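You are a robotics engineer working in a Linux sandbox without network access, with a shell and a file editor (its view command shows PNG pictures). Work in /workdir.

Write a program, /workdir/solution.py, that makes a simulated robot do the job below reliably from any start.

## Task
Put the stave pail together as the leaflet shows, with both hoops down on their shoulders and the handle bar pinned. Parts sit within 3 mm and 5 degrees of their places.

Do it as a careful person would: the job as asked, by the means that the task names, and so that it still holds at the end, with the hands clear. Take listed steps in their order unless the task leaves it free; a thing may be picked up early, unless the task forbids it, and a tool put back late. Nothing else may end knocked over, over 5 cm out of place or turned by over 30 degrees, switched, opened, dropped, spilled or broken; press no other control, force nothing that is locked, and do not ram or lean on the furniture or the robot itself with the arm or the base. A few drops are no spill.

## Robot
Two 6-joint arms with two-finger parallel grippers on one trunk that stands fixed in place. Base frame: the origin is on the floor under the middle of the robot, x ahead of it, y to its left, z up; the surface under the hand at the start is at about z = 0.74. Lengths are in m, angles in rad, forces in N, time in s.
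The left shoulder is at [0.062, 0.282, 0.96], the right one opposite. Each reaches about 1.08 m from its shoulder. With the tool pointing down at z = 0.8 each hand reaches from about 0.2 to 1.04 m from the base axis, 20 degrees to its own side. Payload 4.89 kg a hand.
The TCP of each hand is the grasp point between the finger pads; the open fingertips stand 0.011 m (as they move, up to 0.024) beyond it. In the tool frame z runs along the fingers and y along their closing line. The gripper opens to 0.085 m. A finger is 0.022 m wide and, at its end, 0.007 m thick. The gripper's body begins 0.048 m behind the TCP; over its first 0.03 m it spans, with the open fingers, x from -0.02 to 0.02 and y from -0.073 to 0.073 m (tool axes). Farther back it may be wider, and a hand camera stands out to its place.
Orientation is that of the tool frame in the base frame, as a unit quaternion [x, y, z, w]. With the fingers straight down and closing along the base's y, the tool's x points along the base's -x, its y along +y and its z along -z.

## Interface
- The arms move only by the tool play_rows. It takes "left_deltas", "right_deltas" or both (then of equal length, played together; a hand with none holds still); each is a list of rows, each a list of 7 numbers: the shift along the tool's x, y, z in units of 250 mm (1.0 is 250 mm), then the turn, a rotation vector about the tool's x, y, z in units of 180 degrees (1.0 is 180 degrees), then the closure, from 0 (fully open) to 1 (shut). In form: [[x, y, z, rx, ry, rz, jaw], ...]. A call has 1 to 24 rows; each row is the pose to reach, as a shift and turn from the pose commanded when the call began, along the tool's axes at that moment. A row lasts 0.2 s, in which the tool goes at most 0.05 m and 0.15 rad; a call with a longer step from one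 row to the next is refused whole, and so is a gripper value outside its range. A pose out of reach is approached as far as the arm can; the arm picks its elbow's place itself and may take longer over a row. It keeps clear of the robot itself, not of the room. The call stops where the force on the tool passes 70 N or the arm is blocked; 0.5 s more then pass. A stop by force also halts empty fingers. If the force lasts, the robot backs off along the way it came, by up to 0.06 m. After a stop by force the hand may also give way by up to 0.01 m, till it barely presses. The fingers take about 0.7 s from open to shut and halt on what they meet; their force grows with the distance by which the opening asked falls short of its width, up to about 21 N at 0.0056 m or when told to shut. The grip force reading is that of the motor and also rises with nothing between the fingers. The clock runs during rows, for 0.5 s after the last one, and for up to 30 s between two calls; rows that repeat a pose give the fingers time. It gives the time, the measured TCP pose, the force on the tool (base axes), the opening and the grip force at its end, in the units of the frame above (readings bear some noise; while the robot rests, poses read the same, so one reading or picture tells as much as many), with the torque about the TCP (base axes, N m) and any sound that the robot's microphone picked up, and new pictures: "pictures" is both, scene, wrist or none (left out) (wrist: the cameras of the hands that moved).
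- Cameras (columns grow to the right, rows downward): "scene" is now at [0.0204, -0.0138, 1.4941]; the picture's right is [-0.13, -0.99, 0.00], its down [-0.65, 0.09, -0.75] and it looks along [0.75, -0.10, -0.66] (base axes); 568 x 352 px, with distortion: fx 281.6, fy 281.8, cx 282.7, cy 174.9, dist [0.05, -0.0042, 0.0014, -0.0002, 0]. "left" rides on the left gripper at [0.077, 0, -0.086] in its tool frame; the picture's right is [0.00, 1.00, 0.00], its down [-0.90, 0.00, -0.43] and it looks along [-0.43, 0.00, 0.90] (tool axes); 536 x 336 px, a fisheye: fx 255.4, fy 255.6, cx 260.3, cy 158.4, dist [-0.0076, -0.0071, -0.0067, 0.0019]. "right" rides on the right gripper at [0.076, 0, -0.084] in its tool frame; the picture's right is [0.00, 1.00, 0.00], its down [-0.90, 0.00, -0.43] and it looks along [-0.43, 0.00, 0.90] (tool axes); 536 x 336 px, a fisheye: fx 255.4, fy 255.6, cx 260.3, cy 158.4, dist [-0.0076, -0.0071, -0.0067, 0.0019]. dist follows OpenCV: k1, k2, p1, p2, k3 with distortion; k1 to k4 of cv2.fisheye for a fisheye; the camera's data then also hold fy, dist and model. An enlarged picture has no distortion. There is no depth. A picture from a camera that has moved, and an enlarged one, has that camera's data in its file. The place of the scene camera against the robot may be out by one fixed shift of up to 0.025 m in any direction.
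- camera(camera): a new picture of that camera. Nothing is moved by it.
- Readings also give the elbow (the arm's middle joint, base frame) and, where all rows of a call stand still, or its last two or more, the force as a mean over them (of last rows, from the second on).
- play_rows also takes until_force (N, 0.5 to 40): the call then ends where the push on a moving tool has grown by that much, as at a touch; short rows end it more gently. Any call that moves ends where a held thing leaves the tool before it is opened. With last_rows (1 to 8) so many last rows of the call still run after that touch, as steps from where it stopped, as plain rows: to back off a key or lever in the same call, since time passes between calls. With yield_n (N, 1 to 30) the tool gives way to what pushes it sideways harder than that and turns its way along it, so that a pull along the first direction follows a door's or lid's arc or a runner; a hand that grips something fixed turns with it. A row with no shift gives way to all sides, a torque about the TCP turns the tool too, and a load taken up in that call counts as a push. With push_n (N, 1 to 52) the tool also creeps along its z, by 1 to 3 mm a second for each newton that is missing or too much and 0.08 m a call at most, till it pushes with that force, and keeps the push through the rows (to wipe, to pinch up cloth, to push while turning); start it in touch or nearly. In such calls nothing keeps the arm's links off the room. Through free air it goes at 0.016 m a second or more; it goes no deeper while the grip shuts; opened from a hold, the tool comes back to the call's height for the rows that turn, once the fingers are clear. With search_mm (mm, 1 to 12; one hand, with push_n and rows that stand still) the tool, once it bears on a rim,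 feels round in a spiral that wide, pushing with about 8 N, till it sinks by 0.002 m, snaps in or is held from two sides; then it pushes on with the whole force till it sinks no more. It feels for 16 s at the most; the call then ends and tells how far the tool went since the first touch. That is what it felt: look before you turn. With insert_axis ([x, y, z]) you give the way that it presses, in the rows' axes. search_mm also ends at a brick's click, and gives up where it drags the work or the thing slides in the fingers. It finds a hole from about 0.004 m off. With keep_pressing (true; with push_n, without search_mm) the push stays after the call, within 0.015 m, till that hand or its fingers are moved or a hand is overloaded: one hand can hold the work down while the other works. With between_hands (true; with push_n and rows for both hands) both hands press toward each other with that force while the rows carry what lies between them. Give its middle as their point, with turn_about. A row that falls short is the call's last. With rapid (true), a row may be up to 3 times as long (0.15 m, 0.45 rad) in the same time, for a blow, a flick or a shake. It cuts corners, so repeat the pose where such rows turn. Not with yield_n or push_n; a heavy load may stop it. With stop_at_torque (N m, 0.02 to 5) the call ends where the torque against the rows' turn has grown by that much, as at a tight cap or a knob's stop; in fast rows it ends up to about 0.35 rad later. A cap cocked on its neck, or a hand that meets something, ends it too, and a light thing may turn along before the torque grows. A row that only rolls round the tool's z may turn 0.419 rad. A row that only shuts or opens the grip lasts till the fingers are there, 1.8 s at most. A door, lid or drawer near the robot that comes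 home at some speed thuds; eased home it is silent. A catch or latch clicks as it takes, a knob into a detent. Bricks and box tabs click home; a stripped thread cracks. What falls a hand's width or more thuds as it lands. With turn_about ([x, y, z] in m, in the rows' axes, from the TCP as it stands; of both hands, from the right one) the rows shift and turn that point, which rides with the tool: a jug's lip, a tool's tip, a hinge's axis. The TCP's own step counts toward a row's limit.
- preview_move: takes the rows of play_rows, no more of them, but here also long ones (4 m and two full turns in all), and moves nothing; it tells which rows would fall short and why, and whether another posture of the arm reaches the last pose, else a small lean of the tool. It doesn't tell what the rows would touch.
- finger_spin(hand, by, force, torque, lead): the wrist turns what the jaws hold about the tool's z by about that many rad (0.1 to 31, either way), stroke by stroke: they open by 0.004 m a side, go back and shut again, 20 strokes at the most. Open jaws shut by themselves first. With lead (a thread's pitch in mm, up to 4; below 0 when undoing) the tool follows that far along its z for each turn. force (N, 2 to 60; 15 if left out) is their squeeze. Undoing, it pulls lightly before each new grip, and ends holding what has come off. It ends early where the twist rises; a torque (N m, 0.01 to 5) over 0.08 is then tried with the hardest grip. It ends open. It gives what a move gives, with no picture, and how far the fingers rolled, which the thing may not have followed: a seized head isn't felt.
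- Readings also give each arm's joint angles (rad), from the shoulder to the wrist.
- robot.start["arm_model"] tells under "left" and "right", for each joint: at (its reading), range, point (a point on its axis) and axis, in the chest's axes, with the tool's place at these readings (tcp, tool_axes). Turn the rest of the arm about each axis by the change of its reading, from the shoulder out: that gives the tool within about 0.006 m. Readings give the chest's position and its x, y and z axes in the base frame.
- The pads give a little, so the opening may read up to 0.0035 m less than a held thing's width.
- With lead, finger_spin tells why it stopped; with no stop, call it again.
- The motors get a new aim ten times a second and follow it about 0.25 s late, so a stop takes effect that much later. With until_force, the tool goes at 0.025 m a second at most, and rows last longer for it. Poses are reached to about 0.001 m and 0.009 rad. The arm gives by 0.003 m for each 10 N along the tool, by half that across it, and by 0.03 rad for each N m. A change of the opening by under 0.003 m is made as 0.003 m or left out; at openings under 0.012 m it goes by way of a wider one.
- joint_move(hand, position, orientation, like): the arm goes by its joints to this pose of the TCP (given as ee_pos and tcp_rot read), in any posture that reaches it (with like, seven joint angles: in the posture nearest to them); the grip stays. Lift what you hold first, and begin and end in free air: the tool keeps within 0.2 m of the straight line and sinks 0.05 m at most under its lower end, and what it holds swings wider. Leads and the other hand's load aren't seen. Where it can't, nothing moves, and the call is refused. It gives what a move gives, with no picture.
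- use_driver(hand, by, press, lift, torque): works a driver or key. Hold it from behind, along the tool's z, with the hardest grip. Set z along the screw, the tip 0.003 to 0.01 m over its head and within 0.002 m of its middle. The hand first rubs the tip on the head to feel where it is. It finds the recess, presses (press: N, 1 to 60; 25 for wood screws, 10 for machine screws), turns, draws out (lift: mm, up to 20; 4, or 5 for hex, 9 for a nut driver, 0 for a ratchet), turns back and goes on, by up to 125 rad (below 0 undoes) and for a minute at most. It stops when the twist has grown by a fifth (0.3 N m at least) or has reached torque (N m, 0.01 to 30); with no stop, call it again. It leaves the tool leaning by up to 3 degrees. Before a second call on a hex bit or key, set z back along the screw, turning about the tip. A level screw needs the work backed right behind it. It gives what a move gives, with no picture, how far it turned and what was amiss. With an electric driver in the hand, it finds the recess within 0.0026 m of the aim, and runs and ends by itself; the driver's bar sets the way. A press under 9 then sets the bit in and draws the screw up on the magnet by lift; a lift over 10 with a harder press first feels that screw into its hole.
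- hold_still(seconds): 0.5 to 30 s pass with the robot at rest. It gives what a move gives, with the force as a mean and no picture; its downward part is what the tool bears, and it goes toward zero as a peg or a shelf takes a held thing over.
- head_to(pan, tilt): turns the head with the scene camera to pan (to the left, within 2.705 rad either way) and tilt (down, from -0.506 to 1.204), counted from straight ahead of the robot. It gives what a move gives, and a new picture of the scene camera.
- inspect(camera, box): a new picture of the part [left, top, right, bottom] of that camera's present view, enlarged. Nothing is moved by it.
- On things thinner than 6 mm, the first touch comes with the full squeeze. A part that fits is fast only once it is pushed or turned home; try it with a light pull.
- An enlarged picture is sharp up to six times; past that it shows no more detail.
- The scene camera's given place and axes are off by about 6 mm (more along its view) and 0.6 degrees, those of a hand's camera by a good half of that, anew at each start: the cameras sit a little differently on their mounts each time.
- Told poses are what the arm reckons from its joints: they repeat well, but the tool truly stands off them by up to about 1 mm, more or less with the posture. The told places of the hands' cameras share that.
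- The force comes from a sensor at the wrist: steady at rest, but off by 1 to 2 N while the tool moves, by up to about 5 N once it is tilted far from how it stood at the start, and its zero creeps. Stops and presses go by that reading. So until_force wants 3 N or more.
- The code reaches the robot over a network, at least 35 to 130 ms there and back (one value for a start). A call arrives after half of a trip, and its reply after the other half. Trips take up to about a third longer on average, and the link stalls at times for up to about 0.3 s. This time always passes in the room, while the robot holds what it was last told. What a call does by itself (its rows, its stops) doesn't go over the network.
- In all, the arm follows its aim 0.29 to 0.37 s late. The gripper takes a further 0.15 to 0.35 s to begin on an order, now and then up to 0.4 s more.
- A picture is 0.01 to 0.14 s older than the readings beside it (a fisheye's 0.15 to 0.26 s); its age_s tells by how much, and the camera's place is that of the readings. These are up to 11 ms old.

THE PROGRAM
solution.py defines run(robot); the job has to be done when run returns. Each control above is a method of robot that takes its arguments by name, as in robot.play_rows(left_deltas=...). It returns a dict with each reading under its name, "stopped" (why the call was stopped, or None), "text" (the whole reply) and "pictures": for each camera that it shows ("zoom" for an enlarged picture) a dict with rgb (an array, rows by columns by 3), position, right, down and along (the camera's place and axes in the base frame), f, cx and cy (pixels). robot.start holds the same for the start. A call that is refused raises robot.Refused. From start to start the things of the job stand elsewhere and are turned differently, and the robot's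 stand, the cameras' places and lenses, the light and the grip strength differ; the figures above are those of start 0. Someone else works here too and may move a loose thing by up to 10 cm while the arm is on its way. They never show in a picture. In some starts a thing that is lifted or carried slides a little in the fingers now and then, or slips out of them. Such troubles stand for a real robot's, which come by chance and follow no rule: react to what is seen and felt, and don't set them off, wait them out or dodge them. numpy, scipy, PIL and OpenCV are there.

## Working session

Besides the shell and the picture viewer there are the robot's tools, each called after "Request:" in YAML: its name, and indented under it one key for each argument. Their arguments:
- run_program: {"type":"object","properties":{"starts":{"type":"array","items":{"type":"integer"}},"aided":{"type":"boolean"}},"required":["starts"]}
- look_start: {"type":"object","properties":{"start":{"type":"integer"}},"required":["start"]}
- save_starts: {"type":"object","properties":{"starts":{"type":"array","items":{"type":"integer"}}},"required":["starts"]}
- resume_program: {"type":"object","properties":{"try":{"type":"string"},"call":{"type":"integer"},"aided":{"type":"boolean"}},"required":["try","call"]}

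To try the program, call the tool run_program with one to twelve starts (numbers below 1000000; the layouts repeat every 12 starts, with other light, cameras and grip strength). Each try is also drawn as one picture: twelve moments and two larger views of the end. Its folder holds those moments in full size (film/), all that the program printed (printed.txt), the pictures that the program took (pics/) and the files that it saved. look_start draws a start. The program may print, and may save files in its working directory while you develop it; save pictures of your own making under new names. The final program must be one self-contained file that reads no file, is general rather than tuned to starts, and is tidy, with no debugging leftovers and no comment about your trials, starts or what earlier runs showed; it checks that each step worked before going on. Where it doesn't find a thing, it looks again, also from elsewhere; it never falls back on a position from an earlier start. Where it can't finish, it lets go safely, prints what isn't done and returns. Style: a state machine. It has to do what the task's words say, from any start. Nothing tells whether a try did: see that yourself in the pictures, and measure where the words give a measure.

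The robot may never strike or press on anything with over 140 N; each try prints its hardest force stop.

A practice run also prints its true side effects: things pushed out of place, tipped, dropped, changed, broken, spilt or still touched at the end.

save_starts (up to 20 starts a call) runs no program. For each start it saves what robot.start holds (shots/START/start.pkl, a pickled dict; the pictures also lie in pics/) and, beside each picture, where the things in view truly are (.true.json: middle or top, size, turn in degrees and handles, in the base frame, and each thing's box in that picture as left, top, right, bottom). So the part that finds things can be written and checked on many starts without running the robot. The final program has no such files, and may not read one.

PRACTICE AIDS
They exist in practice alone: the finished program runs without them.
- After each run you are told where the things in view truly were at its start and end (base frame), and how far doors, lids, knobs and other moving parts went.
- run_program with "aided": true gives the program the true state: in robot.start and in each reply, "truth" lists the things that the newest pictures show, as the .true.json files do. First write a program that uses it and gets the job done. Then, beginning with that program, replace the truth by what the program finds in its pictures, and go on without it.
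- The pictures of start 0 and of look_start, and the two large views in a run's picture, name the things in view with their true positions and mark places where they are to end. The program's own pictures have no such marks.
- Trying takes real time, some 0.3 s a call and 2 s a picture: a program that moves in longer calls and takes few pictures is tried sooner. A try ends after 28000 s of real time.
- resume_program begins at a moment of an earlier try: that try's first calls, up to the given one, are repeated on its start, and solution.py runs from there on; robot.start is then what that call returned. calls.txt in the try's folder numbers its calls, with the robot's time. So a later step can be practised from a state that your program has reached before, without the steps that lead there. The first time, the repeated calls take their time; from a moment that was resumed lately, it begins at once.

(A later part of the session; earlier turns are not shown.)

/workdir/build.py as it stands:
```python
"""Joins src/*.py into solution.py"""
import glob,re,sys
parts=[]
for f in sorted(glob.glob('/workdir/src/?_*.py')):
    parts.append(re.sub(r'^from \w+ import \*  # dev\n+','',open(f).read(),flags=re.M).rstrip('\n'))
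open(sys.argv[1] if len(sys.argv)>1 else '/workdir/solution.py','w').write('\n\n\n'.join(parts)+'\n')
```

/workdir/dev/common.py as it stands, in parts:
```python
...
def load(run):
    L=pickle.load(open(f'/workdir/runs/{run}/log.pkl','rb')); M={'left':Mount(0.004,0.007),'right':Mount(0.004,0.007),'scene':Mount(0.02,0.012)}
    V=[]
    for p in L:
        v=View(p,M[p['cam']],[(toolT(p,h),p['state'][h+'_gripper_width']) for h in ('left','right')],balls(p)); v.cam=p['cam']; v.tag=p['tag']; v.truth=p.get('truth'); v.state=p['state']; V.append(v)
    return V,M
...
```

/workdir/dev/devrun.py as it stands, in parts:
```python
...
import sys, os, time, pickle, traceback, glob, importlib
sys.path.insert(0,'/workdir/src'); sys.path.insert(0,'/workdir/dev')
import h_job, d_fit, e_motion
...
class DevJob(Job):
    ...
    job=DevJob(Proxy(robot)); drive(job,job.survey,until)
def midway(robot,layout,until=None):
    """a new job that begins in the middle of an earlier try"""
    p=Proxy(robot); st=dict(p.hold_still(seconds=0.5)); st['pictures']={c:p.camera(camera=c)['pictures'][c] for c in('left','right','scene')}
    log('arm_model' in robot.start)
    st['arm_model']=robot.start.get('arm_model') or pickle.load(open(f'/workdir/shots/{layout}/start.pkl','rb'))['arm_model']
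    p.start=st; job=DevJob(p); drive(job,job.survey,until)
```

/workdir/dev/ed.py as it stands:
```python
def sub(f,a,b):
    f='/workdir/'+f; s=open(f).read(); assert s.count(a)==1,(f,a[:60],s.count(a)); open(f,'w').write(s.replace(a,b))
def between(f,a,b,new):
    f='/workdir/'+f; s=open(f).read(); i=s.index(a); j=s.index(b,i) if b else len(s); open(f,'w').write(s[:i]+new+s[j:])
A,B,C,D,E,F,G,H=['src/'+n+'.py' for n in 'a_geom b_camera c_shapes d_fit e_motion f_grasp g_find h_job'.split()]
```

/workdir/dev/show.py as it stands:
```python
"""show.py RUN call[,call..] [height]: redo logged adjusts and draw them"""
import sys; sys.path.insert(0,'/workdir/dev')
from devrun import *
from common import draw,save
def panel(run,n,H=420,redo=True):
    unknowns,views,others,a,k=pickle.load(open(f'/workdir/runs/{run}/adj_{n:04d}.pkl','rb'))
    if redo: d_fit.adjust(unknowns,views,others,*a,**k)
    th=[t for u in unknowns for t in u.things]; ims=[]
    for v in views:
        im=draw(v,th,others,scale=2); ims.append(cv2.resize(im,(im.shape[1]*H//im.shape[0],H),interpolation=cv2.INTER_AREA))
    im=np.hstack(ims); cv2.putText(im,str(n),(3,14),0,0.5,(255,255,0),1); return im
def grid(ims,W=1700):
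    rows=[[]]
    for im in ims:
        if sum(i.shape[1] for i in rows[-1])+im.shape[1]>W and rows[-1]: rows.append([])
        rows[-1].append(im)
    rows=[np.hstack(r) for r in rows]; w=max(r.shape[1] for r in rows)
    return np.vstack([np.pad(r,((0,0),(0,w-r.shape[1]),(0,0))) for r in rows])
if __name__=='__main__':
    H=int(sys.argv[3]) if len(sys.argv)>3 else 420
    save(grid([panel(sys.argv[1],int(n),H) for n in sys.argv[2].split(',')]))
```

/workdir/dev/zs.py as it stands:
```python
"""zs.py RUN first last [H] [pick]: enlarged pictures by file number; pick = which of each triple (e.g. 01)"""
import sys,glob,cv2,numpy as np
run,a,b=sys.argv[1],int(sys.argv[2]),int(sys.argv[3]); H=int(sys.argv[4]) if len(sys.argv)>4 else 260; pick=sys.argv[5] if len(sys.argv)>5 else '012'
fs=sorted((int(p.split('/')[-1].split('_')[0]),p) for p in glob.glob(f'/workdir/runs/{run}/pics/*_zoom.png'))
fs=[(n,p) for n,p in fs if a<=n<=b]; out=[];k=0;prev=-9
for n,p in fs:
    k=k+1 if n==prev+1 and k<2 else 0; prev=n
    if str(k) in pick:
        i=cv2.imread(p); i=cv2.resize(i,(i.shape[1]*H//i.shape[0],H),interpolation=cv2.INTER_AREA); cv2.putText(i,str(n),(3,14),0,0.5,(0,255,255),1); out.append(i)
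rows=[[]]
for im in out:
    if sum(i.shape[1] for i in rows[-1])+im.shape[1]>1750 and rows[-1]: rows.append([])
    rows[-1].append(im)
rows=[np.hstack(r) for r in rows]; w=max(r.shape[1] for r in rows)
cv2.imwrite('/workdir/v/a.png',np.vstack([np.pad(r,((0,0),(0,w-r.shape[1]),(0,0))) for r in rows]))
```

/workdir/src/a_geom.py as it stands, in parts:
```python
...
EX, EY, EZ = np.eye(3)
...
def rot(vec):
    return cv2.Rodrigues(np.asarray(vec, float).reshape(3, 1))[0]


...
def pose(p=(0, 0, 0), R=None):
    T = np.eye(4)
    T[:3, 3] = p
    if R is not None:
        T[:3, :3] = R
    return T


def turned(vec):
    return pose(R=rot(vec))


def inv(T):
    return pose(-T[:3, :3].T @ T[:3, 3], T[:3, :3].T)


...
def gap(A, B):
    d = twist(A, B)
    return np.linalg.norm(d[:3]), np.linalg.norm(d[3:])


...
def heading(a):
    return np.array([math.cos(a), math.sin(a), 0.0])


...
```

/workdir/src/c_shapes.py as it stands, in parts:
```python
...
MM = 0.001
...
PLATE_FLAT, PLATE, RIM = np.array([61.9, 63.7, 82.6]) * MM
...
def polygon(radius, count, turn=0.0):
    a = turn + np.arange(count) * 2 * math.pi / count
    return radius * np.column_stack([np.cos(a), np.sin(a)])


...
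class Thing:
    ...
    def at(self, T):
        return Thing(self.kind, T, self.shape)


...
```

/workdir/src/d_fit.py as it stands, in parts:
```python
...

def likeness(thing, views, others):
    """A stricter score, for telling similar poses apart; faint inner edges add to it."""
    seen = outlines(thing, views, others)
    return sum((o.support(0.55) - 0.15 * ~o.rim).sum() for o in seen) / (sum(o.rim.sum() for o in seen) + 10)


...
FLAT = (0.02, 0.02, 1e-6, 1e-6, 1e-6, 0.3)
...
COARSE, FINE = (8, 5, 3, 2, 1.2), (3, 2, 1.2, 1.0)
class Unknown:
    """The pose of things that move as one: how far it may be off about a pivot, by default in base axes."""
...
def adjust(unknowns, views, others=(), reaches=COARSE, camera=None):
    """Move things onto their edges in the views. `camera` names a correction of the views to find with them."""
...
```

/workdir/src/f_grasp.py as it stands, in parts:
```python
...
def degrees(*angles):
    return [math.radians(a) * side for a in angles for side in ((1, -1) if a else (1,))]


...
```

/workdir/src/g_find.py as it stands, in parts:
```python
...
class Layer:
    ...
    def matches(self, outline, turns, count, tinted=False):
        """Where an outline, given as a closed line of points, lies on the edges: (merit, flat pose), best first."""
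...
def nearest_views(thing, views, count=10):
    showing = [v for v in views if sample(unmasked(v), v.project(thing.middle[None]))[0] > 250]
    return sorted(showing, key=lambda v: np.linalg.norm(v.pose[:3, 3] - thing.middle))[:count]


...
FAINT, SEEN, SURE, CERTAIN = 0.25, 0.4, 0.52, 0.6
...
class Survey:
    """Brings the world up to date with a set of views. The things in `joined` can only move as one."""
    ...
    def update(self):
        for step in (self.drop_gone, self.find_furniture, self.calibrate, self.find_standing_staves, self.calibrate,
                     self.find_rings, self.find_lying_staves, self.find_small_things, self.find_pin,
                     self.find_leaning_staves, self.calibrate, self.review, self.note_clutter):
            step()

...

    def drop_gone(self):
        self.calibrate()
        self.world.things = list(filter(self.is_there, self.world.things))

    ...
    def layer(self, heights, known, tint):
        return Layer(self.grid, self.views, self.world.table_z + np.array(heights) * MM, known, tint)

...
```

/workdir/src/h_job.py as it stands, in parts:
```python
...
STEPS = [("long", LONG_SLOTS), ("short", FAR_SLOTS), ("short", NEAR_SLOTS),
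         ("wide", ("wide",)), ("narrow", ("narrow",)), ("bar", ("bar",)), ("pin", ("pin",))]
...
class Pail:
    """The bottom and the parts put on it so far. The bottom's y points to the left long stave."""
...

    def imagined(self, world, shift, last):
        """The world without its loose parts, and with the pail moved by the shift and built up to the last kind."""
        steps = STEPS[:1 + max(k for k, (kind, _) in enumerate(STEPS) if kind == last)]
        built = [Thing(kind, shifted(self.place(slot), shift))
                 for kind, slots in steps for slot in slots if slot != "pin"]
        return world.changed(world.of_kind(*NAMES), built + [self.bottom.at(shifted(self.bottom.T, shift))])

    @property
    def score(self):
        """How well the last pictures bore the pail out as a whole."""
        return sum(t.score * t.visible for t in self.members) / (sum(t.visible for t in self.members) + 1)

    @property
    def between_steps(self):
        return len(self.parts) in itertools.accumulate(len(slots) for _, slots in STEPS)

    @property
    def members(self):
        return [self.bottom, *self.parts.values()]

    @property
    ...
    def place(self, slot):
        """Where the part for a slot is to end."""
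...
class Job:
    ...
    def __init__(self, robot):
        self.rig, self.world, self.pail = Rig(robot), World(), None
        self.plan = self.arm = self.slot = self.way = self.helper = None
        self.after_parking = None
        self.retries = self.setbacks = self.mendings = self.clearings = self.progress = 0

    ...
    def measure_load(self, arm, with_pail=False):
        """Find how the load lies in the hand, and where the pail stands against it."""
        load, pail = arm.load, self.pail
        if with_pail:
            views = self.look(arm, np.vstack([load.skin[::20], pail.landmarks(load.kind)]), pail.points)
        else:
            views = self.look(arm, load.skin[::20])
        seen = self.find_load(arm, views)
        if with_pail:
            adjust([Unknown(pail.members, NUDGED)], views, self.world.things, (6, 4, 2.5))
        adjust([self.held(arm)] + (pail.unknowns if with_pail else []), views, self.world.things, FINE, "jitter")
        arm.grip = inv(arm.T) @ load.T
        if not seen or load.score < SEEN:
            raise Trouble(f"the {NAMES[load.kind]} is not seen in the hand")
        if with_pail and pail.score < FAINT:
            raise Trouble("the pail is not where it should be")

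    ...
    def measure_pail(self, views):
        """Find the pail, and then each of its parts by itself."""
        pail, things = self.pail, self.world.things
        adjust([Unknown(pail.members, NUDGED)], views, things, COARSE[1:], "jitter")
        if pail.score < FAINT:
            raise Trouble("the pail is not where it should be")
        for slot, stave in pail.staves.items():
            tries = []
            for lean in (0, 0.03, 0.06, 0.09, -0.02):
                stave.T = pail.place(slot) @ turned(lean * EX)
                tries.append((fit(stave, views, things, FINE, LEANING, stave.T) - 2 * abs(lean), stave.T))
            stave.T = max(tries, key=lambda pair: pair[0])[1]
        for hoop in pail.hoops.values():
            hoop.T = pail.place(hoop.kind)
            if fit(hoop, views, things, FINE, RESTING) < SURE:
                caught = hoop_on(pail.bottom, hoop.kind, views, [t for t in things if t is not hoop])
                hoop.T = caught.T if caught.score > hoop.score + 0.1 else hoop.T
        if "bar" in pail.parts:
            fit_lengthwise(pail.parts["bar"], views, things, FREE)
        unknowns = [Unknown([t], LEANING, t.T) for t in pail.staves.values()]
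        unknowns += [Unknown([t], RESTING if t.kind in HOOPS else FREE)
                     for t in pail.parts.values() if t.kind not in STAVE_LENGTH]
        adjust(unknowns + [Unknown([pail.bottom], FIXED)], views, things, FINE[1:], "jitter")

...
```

```bash
cd /workdir; ls runs/03[37]*/survey_*.pkl | tr '\n' ' '; python - <<'E'
import sys; sys.path.insert(0,'/workdir/dev')
from ed import *
sub(G,'''        for step in (self.drop_gone, self.find_furniture, self.calibrate, self.find_standing_staves, self.calibrate,
                     self.find_rings, self.find_lying_staves, self.find_small_things, self.find_pin,
                     self.find_leaning_staves, self.calibrate, self.review, self.note_clutter):
''','''        for step in (self.find_pail, self.drop_gone, self.find_furniture, self.calibrate, self.find_standing_staves,
                     self.calibrate, self.find_rings, self.find_lying_staves, self.find_small_things, self.find_pin,
                     self.find_leaning_staves, self.calibrate, self.review, self.note_clutter):
''')
sub(G,'''    def drop_gone(self):
''','''    def find_pail(self):
        """If the joined things are not where they were, look for them as one wherever a rim shows."""
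        def guess(T):
            group = [t.at(T @ inv(self.joined[0].T) @ t.T) for t in self.joined]
            adjust([Unknown(group, FLAT)], nearest_views(group[0], self.views, 6), reaches=COARSE)
            return group

        if len(self.joined) > 1:
            start = self.joined[0].T
            groups = [guess(start)]
            if borne_out(groups[0]) < SEEN:
                rims = self.layer(range(5, 30, 5), (), paper).matches(polygon(RIM - MM, 48), [0], 30)
                places = [pose([*T[:2, 3], start[2, 3]], start[:3, :3]) for _, T in rims]
                places = [T for T in places if gap(T, start)[0] < 0.13][:3]
                groups += [guess(T @ turned(yaw * EZ)) for T in places for yaw in degrees(0, 8, 16, 24)]
            best = max(groups, key=borne_out)
            for thing, found in zip(self.joined, best if borne_out(best) > SEEN else ()):
                thing.T = found.T

    def drop_gone(self):
''')
sub(D,'''def likeness(''','''def borne_out(things):
    """The score of things that were judged together, as a whole."""
    return sum(t.score * t.visible for t in things) / (sum(t.visible for t in things) + 1)


def likeness(''')
sub(H,'''    @property
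    def score(self):
        """How well the last pictures bore the pail out as a whole."""
        return sum(t.score * t.visible for t in self.members) / (sum(t.visible for t in self.members) + 1)

''','')
sub(H,"if with_pail and pail.score < FAINT:","if with_pail and borne_out(pail.members) < FAINT:")
sub(H,"        if pail.score < FAINT:","        if borne_out(pail.members) < FAINT:")
E
grep -n "pail.score" src/*.py dev/*.py
cat > dev/tp.py <<'E'
import sys; sys.path.insert(0,'/workdir/dev')
from devrun import *
rng=np.random.default_rng(int(sys.argv[1]))
for f in sys.argv[2:]:
    world,views,joined=pickle.load(open(f,'rb'))
    if len(joined)<2: continue
    T0=[t.T for t in joined]; s=Survey(world,views,joined); out=[]
    s.find_pail(); T0=[t.T for t in joined]
    adjust([Unknown([t.at(t.T) for t in joined],FLAT)],views[:1])
    g=[t.at(t.T) for t in joined]; adjust([Unknown(g,FLAT)],nearest_views(g[0],views,6)); out.append(f'true {borne_out(g):.2f}')
    for d,a in((0.012,0.05),(0.04,0.2),(0.09,0.35)):
        M=pose(T0[0][:3,3]+d*heading(rng.random()*7),rot(a*rng.choice([-1,1])*EZ))@pose(-T0[0][:3,3])
        for t,T in zip(joined,T0): t.T=M@T
        g=[t.at(t.T) for t in joined]; adjust([Unknown(g,FLAT)],nearest_views(g[0],views,6))
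        t0=time.time(); s.find_pail(); e=gap(joined[0].T,T0[0]); out.append(f'| {borne_out(g):.2f} -> {e[0]*1000:.1f}mm {math.degrees(e[1]):.1f}deg {time.time()-t0:.0f}s')
    print(f[-28:],len(joined),*out,flush=True)
E
export OMP_NUM_THREADS=1; python dev/tp.py 1 runs/037*/survey_*.pkl > /tmp/t1.txt 2>&1 & python dev/tp.py 2 runs/033*/survey_*.pkl > /tmp/t2.txt 2>&1; wait; cat /tmp/t1.txt /tmp/t2.txt
```

```text
runs/033_start45/survey_0048.pkl runs/033_start47/survey_0060.pkl runs/033_start48/survey_0060.pkl runs/033_start48/survey_0135.pkl runs/033_start48/survey_0473.pkl runs/033_start48/survey_0584.pkl runs/033_start54/survey_0059.pkl runs/033_start54/survey_0143.pkl runs/033_start54/survey_0201.pkl runs/033_start54/survey_0276.pkl runs/033_start54/survey_0334.pkl runs/033_start54/survey_0429.pkl runs/033_start54/survey_0503.pkl runs/033_start54/survey_0596.pkl runs/033_start54/survey_0671.pkl runs/033_start54/survey_0746.pkl runs/033_start54/survey_0821.pkl runs/033_start54/survey_0896.pkl runs/033_start54/survey_0971.pkl runs/033_start54/survey_1046.pkl runs/033_start54/survey_1121.pkl runs/033_start54/survey_1528.pkl runs/037_start56/survey_0060.pkl runs/037_start60/survey_0060.pkl runs/037_start60/survey_0395.pkl runs/037_start60/survey_0470.pkl runs/037_start60/survey_0544.pkl runs/037_start60/survey_0674.pkl runs/037_start62/survey_0060.pkl runs/037_start62/survey_0536.pkl runs/037_start66/survey_0060.pkl runs/037_start66/survey_0155.pkl runs/037_start66/survey_0250.pkl runs/037_start66/survey_0325.pkl runs/037_start66/survey_0420.pkl runs/037_start66/survey_0492.pkl runs/037_start66/survey_0567.pkl runs/037_start66/survey_0640.pkl runs/037_start66/survey_0715.pkl dev/built_036.py:2438:        if with_pail and pail.score < FAINT:
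dev/built_036.py:2461:        if pail.score < FAINT:
dev/built_038.py:2471:        if with_pail and pail.score < FAINT:
dev/built_038.py:2495:        if pail.score < FAINT:
/037_start60/survey_0395.pkl 11 true 0.54 | 0.23 -> 0.0mm 0.0deg 5s | 0.09 -> 0.0mm 0.0deg 4s | 0.06 -> 0.0mm 0.0deg 4s
/037_start60/survey_0470.pkl 11 true 0.55 | 0.28 -> 0.0mm 0.0deg 4s | 0.12 -> 0.0mm 0.0deg 4s | 0.05 -> 0.0mm 0.0deg 4s
/037_start60/survey_0544.pkl 11 true 0.55 | 0.22 -> 0.0mm 0.0deg 4s | 0.12 -> 0.0mm 0.0deg 6s | 0.07 -> 0.0mm 0.0deg 6s
/037_start60/survey_0674.pkl 12 true 0.53 | 0.19 -> 0.0mm 0.0deg 7s | 0.06 -> 0.0mm 0.0deg 6s | 0.05 -> 0.0mm 0.0deg 6s
/037_start62/survey_0536.pkl 16 true 0.55 | 0.25 -> 0.0mm 0.0deg 6s | 0.10 -> 0.0mm 0.0deg 6s | 0.07 -> 0.0mm 0.0deg 3s
/033_start48/survey_0473.pkl 11 true 0.52 | 0.16 -> 0.0mm 0.0deg 5s | 0.10 -> 0.0mm 0.0deg 4s | 0.09 -> 0.0mm 0.0deg 4s
/033_start48/survey_0584.pkl 12 true 0.53 | 0.22 -> 0.0mm 0.0deg 7s | 0.08 -> 0.0mm 0.0deg 6s | 0.06 -> 0.0mm 0.0deg 7s
/033_start54/survey_1528.pkl 12 true 0.56 | 0.19 -> 0.0mm 0.0deg 5s | 0.10 -> 0.0mm 0.0deg 7s | 0.07 -> 0.0mm 0.0deg 7s
```

```bash
cd /workdir && python - <<'E'
import sys; sys.path.insert(0,'/workdir/dev')
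from ed import *
sub('dev/devrun.py','def midway(robot,layout,until=None):','def midway(robot,layout,bottom=None,count=0,until=None):')
sub('dev/devrun.py','''    p.start=st; job=DevJob(p); drive''','''    p.start=st; job=DevJob(p)
    if bottom:
        w=job.world; job.pail=P=Pail(Thing('bottom',pose([bottom[0],bottom[1],0.74],rot(math.radians(bottom[2])*EZ))))
        for k,sl in [(k,sl) for k,slots in STEPS for sl in slots][:count]: P.parts[sl]=Thing(k,P.place(sl))
        w.things=P.members; w.table=pickle.load(open(f'/workdir/dev/found{layout}.pkl','rb'))[0]
    drive''')
E
cat > solution.py <<'E'
import sys
sys.path.insert(0,'/workdir/dev')
from devrun import *
DevJob.most=3
def run(robot): midway(robot,3,(0.745,0.085,-87),15)
E
```

```text
(no output)
```

Request:
resume_program:
  try: "038_start75"
  call: 754
  aided: true

```text
start 75: the program ran to its end; ended at 1284 s after 59 calls; force stops 0; side effects: none; picture: runs/041_start75/film.png
truly, at the start (base frame, m): pail bottom middle [0.76, 0.07, 0.754], turned -90.0 degrees; short stave middle [0.918, -0.286, 0.8], turned -170.0 degrees; short stave middle [0.94, 0.015, 0.8], turned 110.0 degrees; short stave middle [0.685, -0.059, 0.8], turned 45.0 degrees; long stave middle [0.963, -0.162, 0.746], turned -153.0 degrees; short stave middle [0.763, -0.06, 0.8], turned -18.0 degrees; short stave middle [0.718, 0.221, 0.8], turned 169.0 degrees; short stave middle [0.855, 0.201, 0.8], turned -127.0 degrees; short stave middle [0.651, 0.279, 0.8], turned 66.0 degrees; short stave middle [0.804, 0.503, 0.747], turned 178.0 degrees; long stave middle [0.795, 0.121, 0.776], turned 86.0 degrees; short stave middle [0.571, 0.025, 0.8], turned 158.0 degrees; short stave middle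 [0.92, 0.17, 0.8], turned -84.0 degrees; wide hoop middle [0.644, 0.425, 0.752], turned -92.0 degrees; narrow hoop middle [0.655, -0.21, 0.747], turned -99.0 degrees; handle bar middle [0.638, 0.133, 0.747], turned 87.0 degrees
truly, at the end (base frame, m): pail bottom middle [0.76, 0.07, 0.754], turned -90.0 degrees; short stave middle [0.725, 0.132, 0.814], turned -150.0 degrees; short stave middle [0.688, 0.071, 0.814], turned -90.0 degrees; short stave middle [0.796, 0.008, 0.814], turned 30.0 degrees; long stave middle [0.76, 0.142, 0.843], turned 179.0 degrees; short stave middle [0.832, 0.069, 0.814], turned 90.0 degrees; short stave middle [0.822, 0.034, 0.814], turned 60.0 degrees; short stave middle [0.822, 0.106, 0.814], turned 120.0 degrees; short stave middle [0.723, 0.009, 0.814], turned -30.0 degrees; short stave middle [0.697, 0.035, 0.814], turned -60.0 degrees; long stave middle [0.76, -0.002, 0.843], turned 0.0 degrees; short stave middle [0.796, 0.132, 0.814], turned 150.0 degrees; short stave middle [0.698, 0.107, 0.814], turned -121.0 degrees; wide hoop middle [0.759, 0.07, 0.808], turned -153.0 degrees; narrow hoop middle [0.759, 0.07, 0.849], turned -116.0 degrees; handle bar middle [0.76, 0.064, 0.909], turned -90.0 degrees
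                     ~~~~~~~~~^^^^^^^^^^^^^^^^^^^^^^^^^^^^^^
  File "/workdir/src/h_job.py", line 289, in look
    return rig.zoom(arm.side, points) + rig.zoom("scene", wide) + rig.zoom(rig.other(arm).side, wide)
                    ^^^^^^^^
AttributeError: 'NoneType' object has no attribute 'side'
```

```bash
cd /workdir && python build.py; cut -c1-330 runs/041_start75/log.txt | grep -v "truth\|stray"; python dev/zs.py 041_start75 0 9999 230 01
```

```text
True
[4] t=1176 cpu=0 survey 
   found {'bottom': [0.77], 'wide': [0.74], 'narrow': [0.55], 'short': [0.1, 0.17, 0.46, 0.23, 0.34, 0.59, 0.55, 0.63, 0.6, 0.54], 'long': [0.7, 0.71], 'bar': [0.53], 'pin': [0.83], 'rack': [0.66, 0.76], 'block': [0.62], 'leaflet': [0.28]} 1702 [0, 6, 7, 8, 9, 10, 11, 1, 2, 3, 4, 5, 'wide', 'narrow', 'bar'] [ 9.3 17.7  1.8 -3.2 
[59] t=1283 cpu=34 clear_site 
[59] t=1283 cpu=34 inspect 
Traceback (most recent call last):
  File "/workdir/dev/devrun.py", line 95, in drive
    while state and not (until and until(job,state)): state=job.step(state)
                                                            ~~~~~~~~^^^^^^^
  File "/workdir/dev/devrun.py", line 80, in step
    try: nxt=state()
             ~~~~~^^
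  File "/workdir/src/h_job.py", line 595, in inspect
    self.measure_pail(self.look(self.arm, close, pail.points))
                      ~~~~~~~~~^^^^^^^^^^^^^^^^^^^^^^^^^^^^^^
  File "/workdir/src/h_job.py", line 289, in look
    return rig.zoom(arm.side, points) + rig.zoom("scene", wide) + rig.zoom(rig.other(arm).side, wide)
                    ^^^^^^^^
AttributeError: 'NoneType' object has no attribute 'side'
```

```bash
cd /workdir && python - <<'E'
import sys; sys.path.insert(0,'/workdir/dev')
from ed import *
sub(H,'''        self.plan = self.arm = self.slot = self.way = self.helper = None
        self.after_parking = None
''','''        self.arm = self.rig.arms[0]
        self.plan = self.slot = self.way = self.helper = self.after_parking = None
''')
E
cat > solution.py <<'E'
import sys
sys.path.insert(0,'/workdir/dev')
from devrun import *
DevJob.most=3
def run(robot): midway(robot,3,(0.745,0.085,-87),15)
E
```

```text
(no output)
```

Request:
resume_program:
  try: "038_start75"
  call: 754
  aided: true

```text
start 75: the program ran to its end; ended at 1327 s after 96 calls; force stops 0; side effects: none; picture: runs/042_start75/film.png
truly, at the start (base frame, m): pail bottom middle [0.76, 0.07, 0.754], turned -90.0 degrees; short stave middle [0.918, -0.286, 0.8], turned -170.0 degrees; short stave middle [0.94, 0.015, 0.8], turned 110.0 degrees; short stave middle [0.685, -0.059, 0.8], turned 45.0 degrees; long stave middle [0.963, -0.162, 0.746], turned -153.0 degrees; short stave middle [0.763, -0.06, 0.8], turned -18.0 degrees; short stave middle [0.718, 0.221, 0.8], turned 169.0 degrees; short stave middle [0.855, 0.201, 0.8], turned -127.0 degrees; short stave middle [0.651, 0.279, 0.8], turned 66.0 degrees; short stave middle [0.804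, 0.503, 0.747], turned 178.0 degrees; long stave middle [0.795, 0.121, 0.776], turned 86.0 degrees; short stave middle [0.571, 0.025, 0.8], turned 158.0 degrees; short stave middle [0.92, 0.17, 0.8], turned -84.0 degrees; wide hoop middle [0.644, 0.425, 0.752], turned -92.0 degrees; narrow hoop middle [0.655, -0.21, 0.747], turned -99.0 degrees; handle bar middle [0.638, 0.133, 0.747], turned 87.0 degrees
truly, at the end (base frame, m): pail bottom middle [0.76, 0.07, 0.754], turned -90.0 degrees; short stave middle [0.725, 0.132, 0.814], turned -150.0 degrees; short stave middle [0.688, 0.071, 0.814], turned -90.0 degrees; short stave middle [0.796, 0.008, 0.814], turned 30.0 degrees; long stave middle [0.76, 0.142, 0.843], turned 179.0 degrees; short stave middle [0.832, 0.069, 0.814], turned 90.0 degrees; short stave middle [0.822, 0.034, 0.814], turned 60.0 degrees; short stave middle [0.822, 0.106, 0.814], turned 120.0 degrees; short stave middle [0.723, 0.008, 0.814], turned -30.0 degrees; short stave middle [0.697, 0.035, 0.814], turned -60.0 degrees; long stave middle [0.76, -0.002, 0.843], turned 0.0 degrees; short stave middle [0.796, 0.132, 0.814], turned 150.0 degrees; short stave middle [0.698, 0.107, 0.814], turned -121.0 degrees; wide hoop middle [0.759, 0.07, 0.808], turned -153.0 degrees; narrow hoop middle [0.759, 0.07, 0.849], turned -116.0 degrees; handle bar middle [0.76, 0.064, 0.909], turned -90.0 degrees
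The pail is together.
```

```bash
cd /workdir && python build.py; cut -c1-330 runs/042_start75/log.txt | grep -v "truth\|stray\|found"; python dev/zs.py 042_start75 0 9999 230 01
```

```text
True
[4] t=1176 cpu=0 survey 
[59] t=1283 cpu=39 clear_site 
[59] t=1283 cpu=39 inspect 
   adj 62 3 views bottom [ 1.2 -0.2 -0.   0.   0.  -3.3] s=0.84 v=156
   adj 62 3 views long [-0.2 -0.   0.1 -0.6  1.7  2.3] s=0.66 v=189 | long [ 0.3  0.  -0.1  1.  -1.7  3.4] s=0.76 v=206 | short [ 0.   0.  -0.   0.5  0.2  0.3] s=0.50 v=59
[62] t=1283 cpu=40 choose 
[62] t=1283 cpu=41 pick left pin [0.621 0.334 0.747] final=True cost=1.5 along=[-0.82 -0.   -0.57] closing=[0. 1. 0.] z=53 open=34 park=False
   adj 67 3 views pin [-0.4 -0.5  0.  -0.  -0.   8.7] s=0.84 v=133
   closed 70 13.5 [ 1.8  0.2 -1.4]
   adj 74 3 views pin [  0.    0.3   0.5  -6.6 -14.7   0.2] s=0.64 v=58
[74] t=1298 cpu=42 carry 
   adj 79 3 views bottom [-1.6 -0.4 -0.   0.  -0.  -5.2] s=0.50 v=137
   adj 79 3 views pin [  0.9  -0.   -0.1   2.3 -27.7   1.6] s=0.72 v=61 | bottom [ 0.3  0.1 -0.   0.  -0.   4.2] s=0.54 v=138 | bar [-0.1 -0.1  0.  -0.  -0.   3.7] s=0.85 v=276
[80] t=1309 cpu=43 set_pin slot pin
   adj 84 3 views bottom [-0.3  0.   0.   0.   0.  -1.7] s=0.48 v=134
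   adj 84 3 views pin [  0.9  -0.1   0.2   2.7 -41.8   1.7] s=0.64 v=43 | bottom [ 0.1 -0.4 -0.   0.  -0.   1.5] s=0.54 v=134 | bar [ 0.2 -0.3  0.   0.  -0.   0.3] s=0.83 v=200
   adj 89 3 views bottom [ 0.2 -0.  -0.   0.  -0.   0.5] s=0.47 v=124
   adj 89 3 views pin [  1.2  -0.   -0.7   1.5 -30.3   0.5] s=0.51 v=20 | bottom [ 0.1 -0.1 -0.   0.  -0.  -0.2] s=0.55 v=124 | bar [-0.   0.1  0.  -0.  -0.   4.6] s=0.74 v=58
   down True [   -0.1     0.1    -0.3     5.7     3.3 -2095. ]
[91] t=1319 cpu=44 inspect 
   adj 94 3 views bottom [-0.1  0.3 -0.   0.  -0.   1.8] s=0.57 v=131
   adj 94 3 views long [-0.1  0.1 -0.   1.9  0.8 -0.9] s=0.76 v=65 | long [ 0.1  0.1 -0.1 -0.6 -0.7  3.2] s=0.70 v=160 | short [ 0.1 -0.1 -0.  -2.8  0.4  2.5] s=0.67 v=70
[94] t=1319 cpu=45 choose 
[94] t=1319 cpu=45 finish 
END 1327.3
```

```bash
cd /workdir && OMP_NUM_THREADS=1 python dev/show.py 042_start75 74,79,84,89 330
```

```text
(no output)
```

View /workdir/v/a.png

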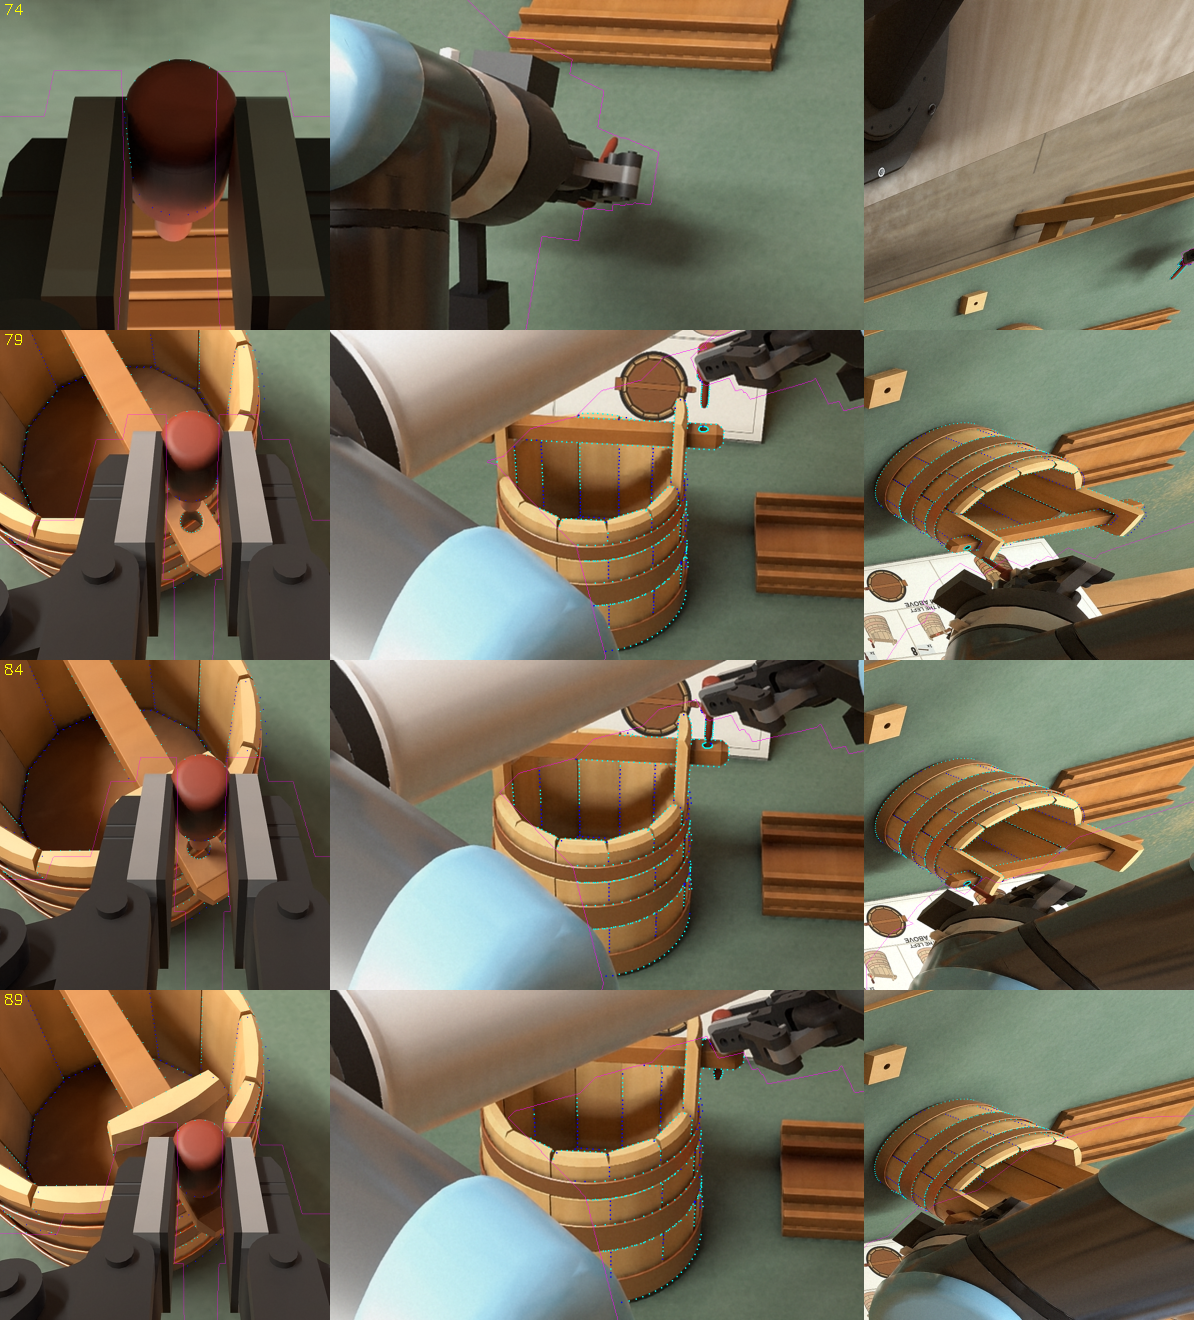

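```bash
cd /workdir && for f in runs/0[23]*/log.txt; do grep -A12 "set_pin" $f | grep -B1 "down\|TROUBLE" | grep -o "pin \[.*\] s=[0-9.]* v=[0-9]* | bot\|TROUBLE.*" | sed 's/\[.*\]//; s/| bot//' | tr '\n' ';'; done; echo; cat runs/0[3]*/printed.txt | sort | uniq -c | sort -rn | head -30
```

```text
TROUBLE ;TROUBLE ;TROUBLE ;TROUBLE ;TROUBLE ;TROUBLE ;pin  s=0.62 v=37 ;pin  s=0.65 v=30 ;pin  s=0.65 v=41 ;pin  s=0.63 v=53 ;pin  s=0.66 v=41 ;pin  s=0.68 v=46 ;pin  s=0.65 v=57 ;pin  s=0.63 v=50 ;pin  s=0.73 v=49 ;pin  s=0.61 v=55 ;pin  s=0.67 v=47 ;pin  s=0.76 v=51 ;
     41 Once more: the stave is not down in the groove
     40 Once more: the short stave has shifted in the hand
     20 choose: no short stave can be reached
     20 The pail is together.
      9 pick: the fingers did not close on the short stave
      7 Once more: the pin has shifted in the hand
      4 pick: the short stave is not where it should be
      4 carry: the short stave has shifted in the hand
      4 carry: the short stave can't be fitted as it is held
      2 set_stave: the stave is not down in the groove
      2 drag: the fingers do not come down on the short stave
      2 carry: the pin can't be fitted as it is held
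      2 Once more: the pin is not down in its hole
      2 Once more: the narrow hoop has shifted in the hand
      2 Once more: the long stave has shifted in the hand
      2 Not done. Not fitted: short stave, wide hoop, narrow hoop, handle bar, pin. Askew: none.
      1 set_stave: the short stave is not seen in the hand
      1 pick: the wide hoop is not where it should be
      1 pick: the narrow hoop is not seen in the hand
      1 pick: the fingers did not close on the pin
      1 pick: the fingers did not close on the long stave
      1 park: the short stave is not where it should be
      1 park: the pin is not where it should be
      1 park: stopped in row 24 (left hand): the held thing left the tool; the commanded pose is now the measured one
      1 park: stopped in row 15 (left hand): the held thing left the tool; the commanded pose is now the measured one
      1 inspect: a short stave is not in its place
      1 hand_over: stopped in row 11 (right hand): the held thing left the tool; the commanded pose is now the measured one
      1 draw_bottom: the pail is not where it should be
      1 carry: the handle bar can't be fitted as it is held
      1 carry: stopped in row 5 (right hand): the held thing left the tool; the commanded pose is now the measured one
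```

```bash
cd /workdir && python - <<'E'
import sys; sys.path.insert(0,'/workdir/dev')
from ed import *
sub(H,"        if not seen or load.score < SEEN:\n","        if load.visible > 20 and not (seen and load.score > SEEN):\n")
E
awk 'length>120{print FILENAME":"FNR}' src/?_*.py; python build.py && cp solution.py dev/built_043.py && python -c "import solution"
```

```text
(no output)
```

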